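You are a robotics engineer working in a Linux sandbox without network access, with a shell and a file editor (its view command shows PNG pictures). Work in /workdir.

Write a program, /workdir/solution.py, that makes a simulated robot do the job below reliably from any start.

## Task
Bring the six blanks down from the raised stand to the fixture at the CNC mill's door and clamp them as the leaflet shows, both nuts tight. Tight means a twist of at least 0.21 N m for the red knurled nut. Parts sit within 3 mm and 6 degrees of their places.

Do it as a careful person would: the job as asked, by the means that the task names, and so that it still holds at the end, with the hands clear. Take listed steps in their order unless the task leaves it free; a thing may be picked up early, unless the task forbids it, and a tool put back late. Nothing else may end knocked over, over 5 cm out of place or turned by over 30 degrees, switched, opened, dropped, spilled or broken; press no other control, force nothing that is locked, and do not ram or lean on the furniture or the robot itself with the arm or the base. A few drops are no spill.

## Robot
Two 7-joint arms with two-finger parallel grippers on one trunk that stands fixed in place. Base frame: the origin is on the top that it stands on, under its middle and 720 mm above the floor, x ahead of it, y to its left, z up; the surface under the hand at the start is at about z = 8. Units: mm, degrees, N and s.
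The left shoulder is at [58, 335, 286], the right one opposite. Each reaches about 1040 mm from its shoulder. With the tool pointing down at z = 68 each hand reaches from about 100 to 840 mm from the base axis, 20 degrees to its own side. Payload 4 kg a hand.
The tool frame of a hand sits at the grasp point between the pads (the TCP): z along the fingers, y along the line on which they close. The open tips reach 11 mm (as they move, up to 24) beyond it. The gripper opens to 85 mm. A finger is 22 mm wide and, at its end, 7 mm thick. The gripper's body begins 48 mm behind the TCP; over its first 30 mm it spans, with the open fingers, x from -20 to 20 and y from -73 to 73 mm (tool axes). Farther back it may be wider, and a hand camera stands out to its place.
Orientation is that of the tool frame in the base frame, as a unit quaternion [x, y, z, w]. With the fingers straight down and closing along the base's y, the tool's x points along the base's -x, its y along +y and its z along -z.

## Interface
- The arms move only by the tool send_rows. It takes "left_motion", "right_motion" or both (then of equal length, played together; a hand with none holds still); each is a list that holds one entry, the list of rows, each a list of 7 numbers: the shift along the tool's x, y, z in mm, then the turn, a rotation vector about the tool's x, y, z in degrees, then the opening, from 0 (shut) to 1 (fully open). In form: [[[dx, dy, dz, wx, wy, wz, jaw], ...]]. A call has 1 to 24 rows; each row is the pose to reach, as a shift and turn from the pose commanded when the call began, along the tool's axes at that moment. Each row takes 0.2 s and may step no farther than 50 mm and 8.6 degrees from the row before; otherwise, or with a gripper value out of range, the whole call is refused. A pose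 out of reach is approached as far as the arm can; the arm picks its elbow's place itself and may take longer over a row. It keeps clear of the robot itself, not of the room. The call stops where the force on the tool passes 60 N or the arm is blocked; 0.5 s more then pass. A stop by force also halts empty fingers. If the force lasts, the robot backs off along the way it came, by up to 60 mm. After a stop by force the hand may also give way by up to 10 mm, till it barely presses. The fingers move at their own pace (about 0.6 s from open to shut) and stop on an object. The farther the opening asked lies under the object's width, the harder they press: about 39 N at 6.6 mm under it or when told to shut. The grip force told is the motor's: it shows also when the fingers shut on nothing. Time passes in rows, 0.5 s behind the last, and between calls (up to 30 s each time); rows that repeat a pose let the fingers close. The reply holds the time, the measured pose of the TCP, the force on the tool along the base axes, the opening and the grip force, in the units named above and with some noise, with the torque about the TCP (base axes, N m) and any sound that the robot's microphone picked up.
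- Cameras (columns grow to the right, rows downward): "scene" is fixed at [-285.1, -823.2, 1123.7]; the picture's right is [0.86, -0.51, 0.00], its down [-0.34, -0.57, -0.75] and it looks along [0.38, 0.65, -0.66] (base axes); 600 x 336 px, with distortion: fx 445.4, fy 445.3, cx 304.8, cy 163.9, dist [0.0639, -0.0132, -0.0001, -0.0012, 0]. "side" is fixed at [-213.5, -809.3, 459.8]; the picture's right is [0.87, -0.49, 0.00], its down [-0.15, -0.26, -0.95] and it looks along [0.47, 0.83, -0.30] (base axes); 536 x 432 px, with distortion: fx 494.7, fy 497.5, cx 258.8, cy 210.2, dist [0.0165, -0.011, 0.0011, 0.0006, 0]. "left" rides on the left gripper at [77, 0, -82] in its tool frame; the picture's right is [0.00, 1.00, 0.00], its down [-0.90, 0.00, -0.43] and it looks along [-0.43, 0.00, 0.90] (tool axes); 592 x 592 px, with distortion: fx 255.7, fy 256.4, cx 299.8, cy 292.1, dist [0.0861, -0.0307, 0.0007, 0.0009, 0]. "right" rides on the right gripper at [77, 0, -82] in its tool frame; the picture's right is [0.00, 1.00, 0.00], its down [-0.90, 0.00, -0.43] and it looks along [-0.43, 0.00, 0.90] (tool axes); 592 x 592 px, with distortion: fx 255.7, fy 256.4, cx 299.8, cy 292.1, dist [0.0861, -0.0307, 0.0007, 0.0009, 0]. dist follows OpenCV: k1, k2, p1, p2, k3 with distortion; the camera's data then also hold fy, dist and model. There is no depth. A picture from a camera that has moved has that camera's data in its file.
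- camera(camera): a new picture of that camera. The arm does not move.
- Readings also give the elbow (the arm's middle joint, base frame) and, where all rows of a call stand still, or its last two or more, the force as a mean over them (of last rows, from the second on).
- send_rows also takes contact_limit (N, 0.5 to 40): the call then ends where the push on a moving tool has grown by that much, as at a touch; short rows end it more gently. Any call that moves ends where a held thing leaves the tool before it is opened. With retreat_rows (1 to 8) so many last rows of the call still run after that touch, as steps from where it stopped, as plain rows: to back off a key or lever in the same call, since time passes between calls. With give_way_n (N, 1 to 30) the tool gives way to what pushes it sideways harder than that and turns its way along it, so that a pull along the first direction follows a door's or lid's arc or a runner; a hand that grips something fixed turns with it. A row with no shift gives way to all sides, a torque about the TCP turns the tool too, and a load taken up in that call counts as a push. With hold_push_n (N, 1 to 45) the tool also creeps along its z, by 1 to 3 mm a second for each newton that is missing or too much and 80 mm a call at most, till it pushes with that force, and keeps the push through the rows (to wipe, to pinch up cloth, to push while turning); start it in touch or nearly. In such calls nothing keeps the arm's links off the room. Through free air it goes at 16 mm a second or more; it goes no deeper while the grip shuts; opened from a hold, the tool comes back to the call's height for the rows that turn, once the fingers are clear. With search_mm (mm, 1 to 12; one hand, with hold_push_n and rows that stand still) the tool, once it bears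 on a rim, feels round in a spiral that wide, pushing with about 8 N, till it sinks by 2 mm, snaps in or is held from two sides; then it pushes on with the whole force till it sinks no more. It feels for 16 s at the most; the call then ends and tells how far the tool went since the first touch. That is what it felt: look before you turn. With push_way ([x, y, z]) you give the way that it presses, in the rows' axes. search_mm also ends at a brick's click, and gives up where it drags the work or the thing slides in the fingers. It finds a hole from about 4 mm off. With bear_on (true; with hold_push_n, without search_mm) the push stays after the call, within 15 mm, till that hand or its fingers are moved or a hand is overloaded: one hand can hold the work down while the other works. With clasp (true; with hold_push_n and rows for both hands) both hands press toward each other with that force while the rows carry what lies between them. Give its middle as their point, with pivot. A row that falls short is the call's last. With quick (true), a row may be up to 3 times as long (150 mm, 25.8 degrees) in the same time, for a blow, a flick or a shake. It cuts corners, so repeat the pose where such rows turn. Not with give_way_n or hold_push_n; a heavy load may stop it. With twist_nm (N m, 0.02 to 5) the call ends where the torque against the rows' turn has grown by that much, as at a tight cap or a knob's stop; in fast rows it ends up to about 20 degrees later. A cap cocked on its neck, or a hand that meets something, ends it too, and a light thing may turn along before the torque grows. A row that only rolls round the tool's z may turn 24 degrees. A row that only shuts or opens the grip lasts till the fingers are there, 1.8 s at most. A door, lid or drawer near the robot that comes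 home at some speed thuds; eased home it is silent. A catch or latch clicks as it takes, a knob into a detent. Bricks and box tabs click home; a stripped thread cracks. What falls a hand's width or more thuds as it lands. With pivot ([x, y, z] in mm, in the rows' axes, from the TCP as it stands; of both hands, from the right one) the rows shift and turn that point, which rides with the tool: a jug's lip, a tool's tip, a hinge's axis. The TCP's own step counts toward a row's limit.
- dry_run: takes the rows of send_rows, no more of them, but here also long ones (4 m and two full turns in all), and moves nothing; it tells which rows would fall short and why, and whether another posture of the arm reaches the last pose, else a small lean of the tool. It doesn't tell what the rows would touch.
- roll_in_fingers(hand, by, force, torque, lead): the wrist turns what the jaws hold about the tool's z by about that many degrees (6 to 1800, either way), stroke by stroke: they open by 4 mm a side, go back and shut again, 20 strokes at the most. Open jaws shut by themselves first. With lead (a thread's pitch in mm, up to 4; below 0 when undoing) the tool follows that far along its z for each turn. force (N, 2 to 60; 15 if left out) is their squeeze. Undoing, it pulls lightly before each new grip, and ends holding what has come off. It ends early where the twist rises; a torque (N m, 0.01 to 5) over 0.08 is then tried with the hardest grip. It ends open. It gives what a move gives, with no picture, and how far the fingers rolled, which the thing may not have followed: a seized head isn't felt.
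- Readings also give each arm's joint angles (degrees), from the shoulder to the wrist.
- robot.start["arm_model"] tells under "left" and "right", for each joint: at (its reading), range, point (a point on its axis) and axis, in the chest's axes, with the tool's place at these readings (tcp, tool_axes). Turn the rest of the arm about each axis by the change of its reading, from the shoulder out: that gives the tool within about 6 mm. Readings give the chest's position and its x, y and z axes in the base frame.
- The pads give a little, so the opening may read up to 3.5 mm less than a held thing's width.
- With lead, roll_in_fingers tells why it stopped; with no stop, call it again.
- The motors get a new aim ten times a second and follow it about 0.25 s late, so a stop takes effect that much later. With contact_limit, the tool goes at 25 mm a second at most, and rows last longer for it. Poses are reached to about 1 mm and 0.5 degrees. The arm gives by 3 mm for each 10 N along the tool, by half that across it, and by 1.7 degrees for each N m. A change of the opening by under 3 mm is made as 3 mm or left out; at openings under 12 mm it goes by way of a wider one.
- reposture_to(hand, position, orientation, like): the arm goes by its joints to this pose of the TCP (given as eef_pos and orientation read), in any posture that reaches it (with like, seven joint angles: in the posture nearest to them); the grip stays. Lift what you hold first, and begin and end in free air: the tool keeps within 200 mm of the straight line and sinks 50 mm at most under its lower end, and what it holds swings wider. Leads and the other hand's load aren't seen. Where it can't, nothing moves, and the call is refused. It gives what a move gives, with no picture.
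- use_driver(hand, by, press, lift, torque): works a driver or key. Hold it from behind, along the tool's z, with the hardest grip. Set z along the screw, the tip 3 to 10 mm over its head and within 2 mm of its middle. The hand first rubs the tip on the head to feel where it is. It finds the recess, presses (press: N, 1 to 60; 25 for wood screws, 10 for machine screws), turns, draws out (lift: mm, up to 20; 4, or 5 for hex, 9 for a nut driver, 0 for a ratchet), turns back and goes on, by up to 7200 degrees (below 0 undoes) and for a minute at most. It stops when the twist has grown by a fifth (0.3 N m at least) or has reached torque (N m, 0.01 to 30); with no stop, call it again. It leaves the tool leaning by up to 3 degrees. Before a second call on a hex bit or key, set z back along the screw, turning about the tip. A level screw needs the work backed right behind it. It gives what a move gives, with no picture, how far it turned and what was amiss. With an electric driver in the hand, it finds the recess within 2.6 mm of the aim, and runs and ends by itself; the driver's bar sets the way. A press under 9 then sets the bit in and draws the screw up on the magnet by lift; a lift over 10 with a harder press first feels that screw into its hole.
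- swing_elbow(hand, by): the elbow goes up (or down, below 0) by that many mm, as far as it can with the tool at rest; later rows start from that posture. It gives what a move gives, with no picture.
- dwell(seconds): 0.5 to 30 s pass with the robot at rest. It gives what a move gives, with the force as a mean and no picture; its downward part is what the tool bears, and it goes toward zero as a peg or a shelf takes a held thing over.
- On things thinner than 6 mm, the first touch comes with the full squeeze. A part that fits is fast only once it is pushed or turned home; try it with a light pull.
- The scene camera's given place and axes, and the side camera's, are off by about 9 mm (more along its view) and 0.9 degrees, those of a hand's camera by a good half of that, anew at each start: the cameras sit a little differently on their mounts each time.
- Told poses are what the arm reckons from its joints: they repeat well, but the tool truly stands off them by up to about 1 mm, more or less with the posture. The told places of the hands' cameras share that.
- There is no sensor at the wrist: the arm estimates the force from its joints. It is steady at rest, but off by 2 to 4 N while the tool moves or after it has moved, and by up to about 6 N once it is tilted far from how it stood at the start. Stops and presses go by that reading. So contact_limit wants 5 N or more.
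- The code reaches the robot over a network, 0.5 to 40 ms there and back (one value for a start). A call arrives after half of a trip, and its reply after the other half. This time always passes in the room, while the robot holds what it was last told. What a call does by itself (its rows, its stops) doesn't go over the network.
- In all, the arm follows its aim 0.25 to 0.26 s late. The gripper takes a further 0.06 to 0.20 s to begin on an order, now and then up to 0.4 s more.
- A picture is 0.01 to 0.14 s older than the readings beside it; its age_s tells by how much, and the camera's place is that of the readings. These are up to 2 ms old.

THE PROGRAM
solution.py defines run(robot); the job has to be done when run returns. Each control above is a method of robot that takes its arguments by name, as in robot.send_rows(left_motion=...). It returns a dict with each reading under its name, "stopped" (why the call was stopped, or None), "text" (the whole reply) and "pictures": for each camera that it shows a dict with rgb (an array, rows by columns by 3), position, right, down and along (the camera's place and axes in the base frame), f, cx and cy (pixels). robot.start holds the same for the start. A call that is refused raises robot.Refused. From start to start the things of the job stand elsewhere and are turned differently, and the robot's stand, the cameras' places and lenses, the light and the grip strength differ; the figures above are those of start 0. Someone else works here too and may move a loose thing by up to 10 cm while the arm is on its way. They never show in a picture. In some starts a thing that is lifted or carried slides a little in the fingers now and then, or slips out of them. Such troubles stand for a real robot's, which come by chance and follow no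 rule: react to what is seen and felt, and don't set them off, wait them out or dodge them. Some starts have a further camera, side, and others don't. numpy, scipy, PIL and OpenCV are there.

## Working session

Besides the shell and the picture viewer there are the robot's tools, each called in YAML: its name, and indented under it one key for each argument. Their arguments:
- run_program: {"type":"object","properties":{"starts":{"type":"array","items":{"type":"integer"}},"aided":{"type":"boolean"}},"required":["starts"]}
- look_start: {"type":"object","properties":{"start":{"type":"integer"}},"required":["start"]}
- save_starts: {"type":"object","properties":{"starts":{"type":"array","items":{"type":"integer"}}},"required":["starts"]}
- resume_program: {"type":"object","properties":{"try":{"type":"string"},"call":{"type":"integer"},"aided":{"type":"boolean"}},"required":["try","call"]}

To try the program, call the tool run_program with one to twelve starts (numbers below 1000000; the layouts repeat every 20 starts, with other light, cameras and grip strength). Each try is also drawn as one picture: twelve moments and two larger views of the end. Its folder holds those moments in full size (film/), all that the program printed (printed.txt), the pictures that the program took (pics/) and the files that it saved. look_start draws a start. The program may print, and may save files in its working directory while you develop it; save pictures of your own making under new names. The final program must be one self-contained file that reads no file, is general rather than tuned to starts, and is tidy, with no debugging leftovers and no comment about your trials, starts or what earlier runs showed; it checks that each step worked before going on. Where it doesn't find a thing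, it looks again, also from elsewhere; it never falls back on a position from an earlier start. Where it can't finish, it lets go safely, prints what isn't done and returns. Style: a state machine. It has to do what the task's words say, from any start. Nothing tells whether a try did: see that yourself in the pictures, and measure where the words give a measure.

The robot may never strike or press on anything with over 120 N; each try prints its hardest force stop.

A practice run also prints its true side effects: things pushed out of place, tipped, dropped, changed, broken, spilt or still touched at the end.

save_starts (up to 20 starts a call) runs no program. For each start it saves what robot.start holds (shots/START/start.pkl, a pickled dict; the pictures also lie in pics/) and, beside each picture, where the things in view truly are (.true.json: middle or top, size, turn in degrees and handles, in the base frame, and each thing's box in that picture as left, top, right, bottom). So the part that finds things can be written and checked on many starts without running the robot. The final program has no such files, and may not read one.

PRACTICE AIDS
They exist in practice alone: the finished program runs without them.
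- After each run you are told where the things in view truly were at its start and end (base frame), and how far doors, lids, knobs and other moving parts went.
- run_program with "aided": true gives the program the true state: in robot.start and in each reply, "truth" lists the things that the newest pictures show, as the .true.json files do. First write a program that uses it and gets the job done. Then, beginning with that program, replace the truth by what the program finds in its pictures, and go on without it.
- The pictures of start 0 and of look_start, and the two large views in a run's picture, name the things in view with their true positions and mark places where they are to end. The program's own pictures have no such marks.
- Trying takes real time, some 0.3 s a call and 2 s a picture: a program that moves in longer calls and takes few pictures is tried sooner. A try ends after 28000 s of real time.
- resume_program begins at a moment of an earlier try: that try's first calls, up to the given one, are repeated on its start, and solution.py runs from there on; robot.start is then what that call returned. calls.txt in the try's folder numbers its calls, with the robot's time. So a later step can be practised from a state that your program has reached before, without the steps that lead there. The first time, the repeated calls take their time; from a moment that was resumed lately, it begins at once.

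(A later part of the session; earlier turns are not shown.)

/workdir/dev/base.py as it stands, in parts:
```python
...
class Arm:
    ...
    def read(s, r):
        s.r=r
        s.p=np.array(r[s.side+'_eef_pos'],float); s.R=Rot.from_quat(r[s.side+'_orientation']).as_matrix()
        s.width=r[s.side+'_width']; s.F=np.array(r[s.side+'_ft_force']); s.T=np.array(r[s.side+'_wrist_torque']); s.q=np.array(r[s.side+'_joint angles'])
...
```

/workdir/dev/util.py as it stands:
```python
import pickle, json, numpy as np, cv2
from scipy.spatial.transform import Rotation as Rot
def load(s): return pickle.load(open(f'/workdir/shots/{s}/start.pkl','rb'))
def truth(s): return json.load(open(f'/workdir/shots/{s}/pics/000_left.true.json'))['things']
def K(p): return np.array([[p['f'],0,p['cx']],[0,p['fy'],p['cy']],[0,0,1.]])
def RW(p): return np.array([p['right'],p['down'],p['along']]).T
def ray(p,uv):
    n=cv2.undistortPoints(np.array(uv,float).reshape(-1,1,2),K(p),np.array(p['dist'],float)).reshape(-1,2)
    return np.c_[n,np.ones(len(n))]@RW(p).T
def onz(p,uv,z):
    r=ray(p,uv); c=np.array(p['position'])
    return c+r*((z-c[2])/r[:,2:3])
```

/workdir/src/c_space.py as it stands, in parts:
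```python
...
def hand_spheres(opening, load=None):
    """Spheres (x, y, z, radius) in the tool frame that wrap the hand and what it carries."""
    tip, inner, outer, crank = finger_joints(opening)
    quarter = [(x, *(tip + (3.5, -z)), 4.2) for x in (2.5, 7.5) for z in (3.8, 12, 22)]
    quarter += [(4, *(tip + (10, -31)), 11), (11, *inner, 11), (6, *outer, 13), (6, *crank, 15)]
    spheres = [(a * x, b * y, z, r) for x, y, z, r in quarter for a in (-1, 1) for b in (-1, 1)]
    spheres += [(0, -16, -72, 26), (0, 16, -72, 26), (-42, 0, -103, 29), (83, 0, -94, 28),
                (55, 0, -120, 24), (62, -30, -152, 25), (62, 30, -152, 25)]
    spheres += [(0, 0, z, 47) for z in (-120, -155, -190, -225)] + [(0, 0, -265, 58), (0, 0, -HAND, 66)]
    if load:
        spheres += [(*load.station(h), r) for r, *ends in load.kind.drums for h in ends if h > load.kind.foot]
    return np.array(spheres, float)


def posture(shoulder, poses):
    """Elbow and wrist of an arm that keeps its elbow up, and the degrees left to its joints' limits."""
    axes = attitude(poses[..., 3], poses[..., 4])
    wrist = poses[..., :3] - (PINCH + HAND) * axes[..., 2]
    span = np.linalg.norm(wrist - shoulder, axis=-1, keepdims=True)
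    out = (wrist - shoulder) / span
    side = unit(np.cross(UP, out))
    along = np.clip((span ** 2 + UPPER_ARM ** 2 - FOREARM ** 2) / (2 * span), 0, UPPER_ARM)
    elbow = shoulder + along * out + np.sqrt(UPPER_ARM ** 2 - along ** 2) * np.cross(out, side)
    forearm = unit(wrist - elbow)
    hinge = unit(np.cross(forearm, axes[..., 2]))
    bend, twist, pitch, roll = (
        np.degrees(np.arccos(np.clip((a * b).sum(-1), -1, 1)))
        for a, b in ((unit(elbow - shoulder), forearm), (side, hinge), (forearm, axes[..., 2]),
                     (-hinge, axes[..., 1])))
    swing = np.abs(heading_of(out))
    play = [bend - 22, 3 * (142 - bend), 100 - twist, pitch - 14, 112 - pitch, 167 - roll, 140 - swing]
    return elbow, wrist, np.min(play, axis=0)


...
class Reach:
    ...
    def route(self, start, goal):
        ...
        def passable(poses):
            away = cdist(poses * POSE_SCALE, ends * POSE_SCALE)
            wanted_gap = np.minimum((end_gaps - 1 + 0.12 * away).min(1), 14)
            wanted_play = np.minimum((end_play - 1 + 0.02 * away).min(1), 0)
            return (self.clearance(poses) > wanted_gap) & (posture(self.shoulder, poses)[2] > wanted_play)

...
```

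```bash
cd /workdir; python3 - <<'E'
s=open('src/c_space.py').read()
s=s.replace("3 * (142 - bend), 100 - twist, pitch - 14, 112 - pitch, 167 - roll","2 * (143 - bend), 100 - twist, pitch - 12, 112 - pitch, 174 - roll")
s=s.replace("(4, *(tip + (10, -31)), 11)","(4, *(tip + (9, -31)), 9.5)")
s=s.replace("0.02 * away).min(1), 0)","0.01 * away).min(1), 6)")
open('src/c_space.py','w').write(s)
E
python3 - <<'E'
import sys; sys.path.insert(0,'/workdir/dev')
from util import *
for s in range(20):
    d=load(s); print(s,d['left_joint angles'],d['right_joint angles'])
print({k:(v if k not in('pictures','arm_model','text') else 0) for k,v in d.items()})
print({k:v for k,v in d['pictures']['left'].items() if k!='rgb'})
E
grep -h -e "fall short" -e "in reach" runs/007_start16/printed.txt | cut -c1-900; grep -h TEXT runs/00*/printed.txt | sed -E 's/[0-9]+/N/g' | sort | uniq -c
```

```text
0 [-27.0, 0.4, 3.0, 92.8, 0.0, 86.9, -150.0] [50.9, 26.5, 0.5, 50.4, -0.3, 103.1, 129.6]
1 [-77.1, 4.5, 14.0, 80.1, -1.0, 95.3, -88.9] [51.3, 27.2, 0.3, 49.0, -0.1, 103.6, 128.8]
2 [-84.8, 4.4, 5.7, 80.3, -0.5, 95.3, -89.6] [50.1, 23.9, 2.3, 78.2, -1.0, 77.9, 132.2]
3 [-77.4, 4.2, 13.9, 85.3, -1.0, 90.5, -88.9] [50.9, 22.3, 4.5, 71.6, -1.7, 86.3, 133.5]
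4 [-4.4, -0.4, 9.5, 85.3, 0.0, 95.0, -166.1] [49.7, 24.1, 1.6, 54.1, -0.7, 101.8, 131.7]
5 [-67.9, 4.9, 4.8, 80.3, -0.4, 94.8, -107.3] [55.4, 28.9, 6.8, 46.4, -3.5, 104.9, 129.7]
6 [-71.3, 4.8, 20.1, 80.2, -1.6, 95.3, -88.9] [50.5, 24.1, 2.8, 78.0, -1.2, 78.0, 132.2]
7 [-20.5, -2.0, -2.3, 86.9, -0.1, 95.0, -161.8] [50.8, 25.9, 1.2, 51.3, -0.5, 102.8, 130.2]
8 [-20.6, -1.9, -2.5, 97.7, -0.2, 84.3, -161.7] [48.3, 23.5, -0.8, 74.1, 0.3, 82.4, 130.9]
9 [-69.8, 4.7, 21.6, 90.7, -1.7, 84.9, -88.5] [50.8, 26.2, 1.1, 50.7, -0.7, 102.9, 130.1]
10 [-86.8, 4.5, 3.5, 80.3, -0.3, 95.2, -89.8] [47.9, 22.7, -0.8, 70.5, 0.3, 86.8, 131.4]
11 [-52.3, -4.6, -24.6, 88.8, -1.9, 95.4, -152.4] [49.7, 26.0, -1.0, 51.0, 0.5, 102.9, 129.5]
12 [-64.2, -6.5, -30.1, 90.0, -3.3, 95.7, -146.3] [49.4, 24.8, 0.1, 53.0, 0.0, 102.2, 130.7]
13 [-71.7, 4.7, 19.6, 90.1, -1.6, 85.5, -88.7] [55.5, 28.8, 7.2, 46.6, -3.7, 104.8, 129.9]
14 [-70.3, 4.8, 21.2, 80.2, -1.7, 95.4, -88.8] [49.9, 25.1, 0.4, 52.4, -0.2, 102.3, 130.5]
15 [-85.1, 4.7, 5.0, 87.7, -0.4, 87.5, -90.1] [50.2, 25.0, 1.2, 52.7, -0.5, 102.3, 130.9]
16 [-19.4, -2.1, -1.4, 94.1, -0.1, 88.1, -162.0] [47.8, 21.6, 1.1, 77.9, -0.4, 80.4, 133.3]
17 [-73.1, 4.3, -0.4, 81.8, 0.0, 93.8, -107.3] [45.3, 21.2, -1.2, 82.4, 0.5, 76.4, 133.5]
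18 [-71.1, 4.7, 20.4, 80.1, -1.7, 95.4, -88.7] [48.3, 21.5, 1.4, 69.5, -0.5, 89.0, 133.0]
19 [-63.6, -4.5, -35.5, 88.3, -2.6, 95.4, -152.1] [50.1, 21.8, 5.2, 57.5, -2.0, 100.7, 134.3]
{'stopped': None, 'text': 0, 't': 0.0, 'left_eef_pos': [317.5, 440.9, 424.8], 'left_orientation': [0.0, 1.0, 0.0, 0.0], 'left_ft_force': [0.0, 0.0, 0.0], 'left_wrist_torque': [0.0, 0.0, 0.0], 'left_width': 85.1, 'left_grip_force': 0.0, 'left_joint angles': [-63.6, -4.5, -35.5, 88.3, -2.6, 95.4, -152.1], 'left_elbow': [38.1, 300.1, 705.0], 'right_eef_pos': [376.1, 12.7, 424.8], 'right_orientation': [0.0, 1.0, 0.0, 0.0], 'right_ft_force': [0.0, 0.0, 0.0], 'right_wrist_torque': [0.0, 0.0, 0.0], 'right_width': 85.1, 'right_grip_force': 0.2, 'right_joint angles': [50.1, 21.8, 5.2, 57.5, -2.0, 100.7, 134.3], 'right_elbow': [165.0, -213.0, 675.9], 'chest position': [0.1, -0.1, 285.8], 'chest axes': [[1.0, 0.0, 0.0], [0.0, 1.0, 0.0], [0.0, 0.0, 1.0]], 'pictures': 0, 'arm_model': 0}
{'position': array([239.8, 441.1, 506.9]), 'right': array([ 1.5e-03,  1.0e+00, -1.0e-04]), 'down': array([ 0.9022, -0.0013,  0.4313]), 'along': array([ 4.313e-01, -8.000e-04, -9.022e-01]), 'f': 255.7, 'cx': 299.8, 'cy': 292.1, 'fy': 256.4, 'dist': array([ 0.0861, -0.0307,  0.0007,  0.0009,  0.    ]), 'model': 'radial', 'age_s': 0.025}
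{'stopped': None, 'text': 'right hand would fall short: row 8, 9, 10, 11, 12, 13 (row 8: the arm would meet the other arm; short by 1.0 mm and 10.0 degrees; no clear posture reaches the last pose from here; it does with the tool turned by [20.0, 21.0, 7.0] degrees about the base axes)', 'right hand would fall short': 'row 8, 9, 10, 11, 12, 13 (row 8: the arm would meet the other arm; short by 1.0 mm and 10.0 degrees; no clear posture reaches the last pose from here; it does with the tool turned by [20.0, 21.0, 7.0] degrees about the base axes)', 'pictures': {}}
{'stopped': None, 'text': 'every row is in reach', 'every row is in reach': '', 'pictures': {}}
      4    TEXT ["left joints allow a turn about the tool's z of: [N.N, -N.N]", 'hardest press of base, trunk or arm so far: N N', 'stops so far: N']
      1    TEXT ["right joints allow a turn about the tool's z of: [N.N, -N.N]", 'hardest press of base, trunk or arm so far: N N', 'stops so far: N']
      1    TEXT ["right joints allow a turn about the tool's z of: [N.N, -N.N]", 'the right upper arm leant on something, up to N N', 'hardest press of base, trunk or arm so far: N N', 'stops so far: N', 'stopped in row N (right hand): the arm was blocked (upper arm on something outside); the commanded pose is now the measured one']
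      9    TEXT ["right joints allow a turn about the tool's z of: [N.N, -N.N]"]
      2    TEXT ["right joints allow a turn about the tool's z of: [N.N, N.N]"]
      7    TEXT ["stopped in row N (left hand): the force on the tool changed by as much as was asked; the commanded pose now lies on the row's line, as far along as the tool got"]
      2    TEXT ["stopped in row N (right hand): the force on the tool changed by as much as was asked; the commanded pose now lies on the row's line, as far along as the tool got"]
      1    TEXT ['right hand out of reach, approached as far as the arm can: row N (row N: joint N at its end (N is at the shoulder); short by N.N mm and N.N degrees)', "right joints allow a turn about the tool's z of: [N.N, -N.N]"]
      1    TEXT ['right hand out of reach, approached as far as the arm can: row N (row N: the arm would meet the other arm; short by N.N mm and N.N degrees)']
```

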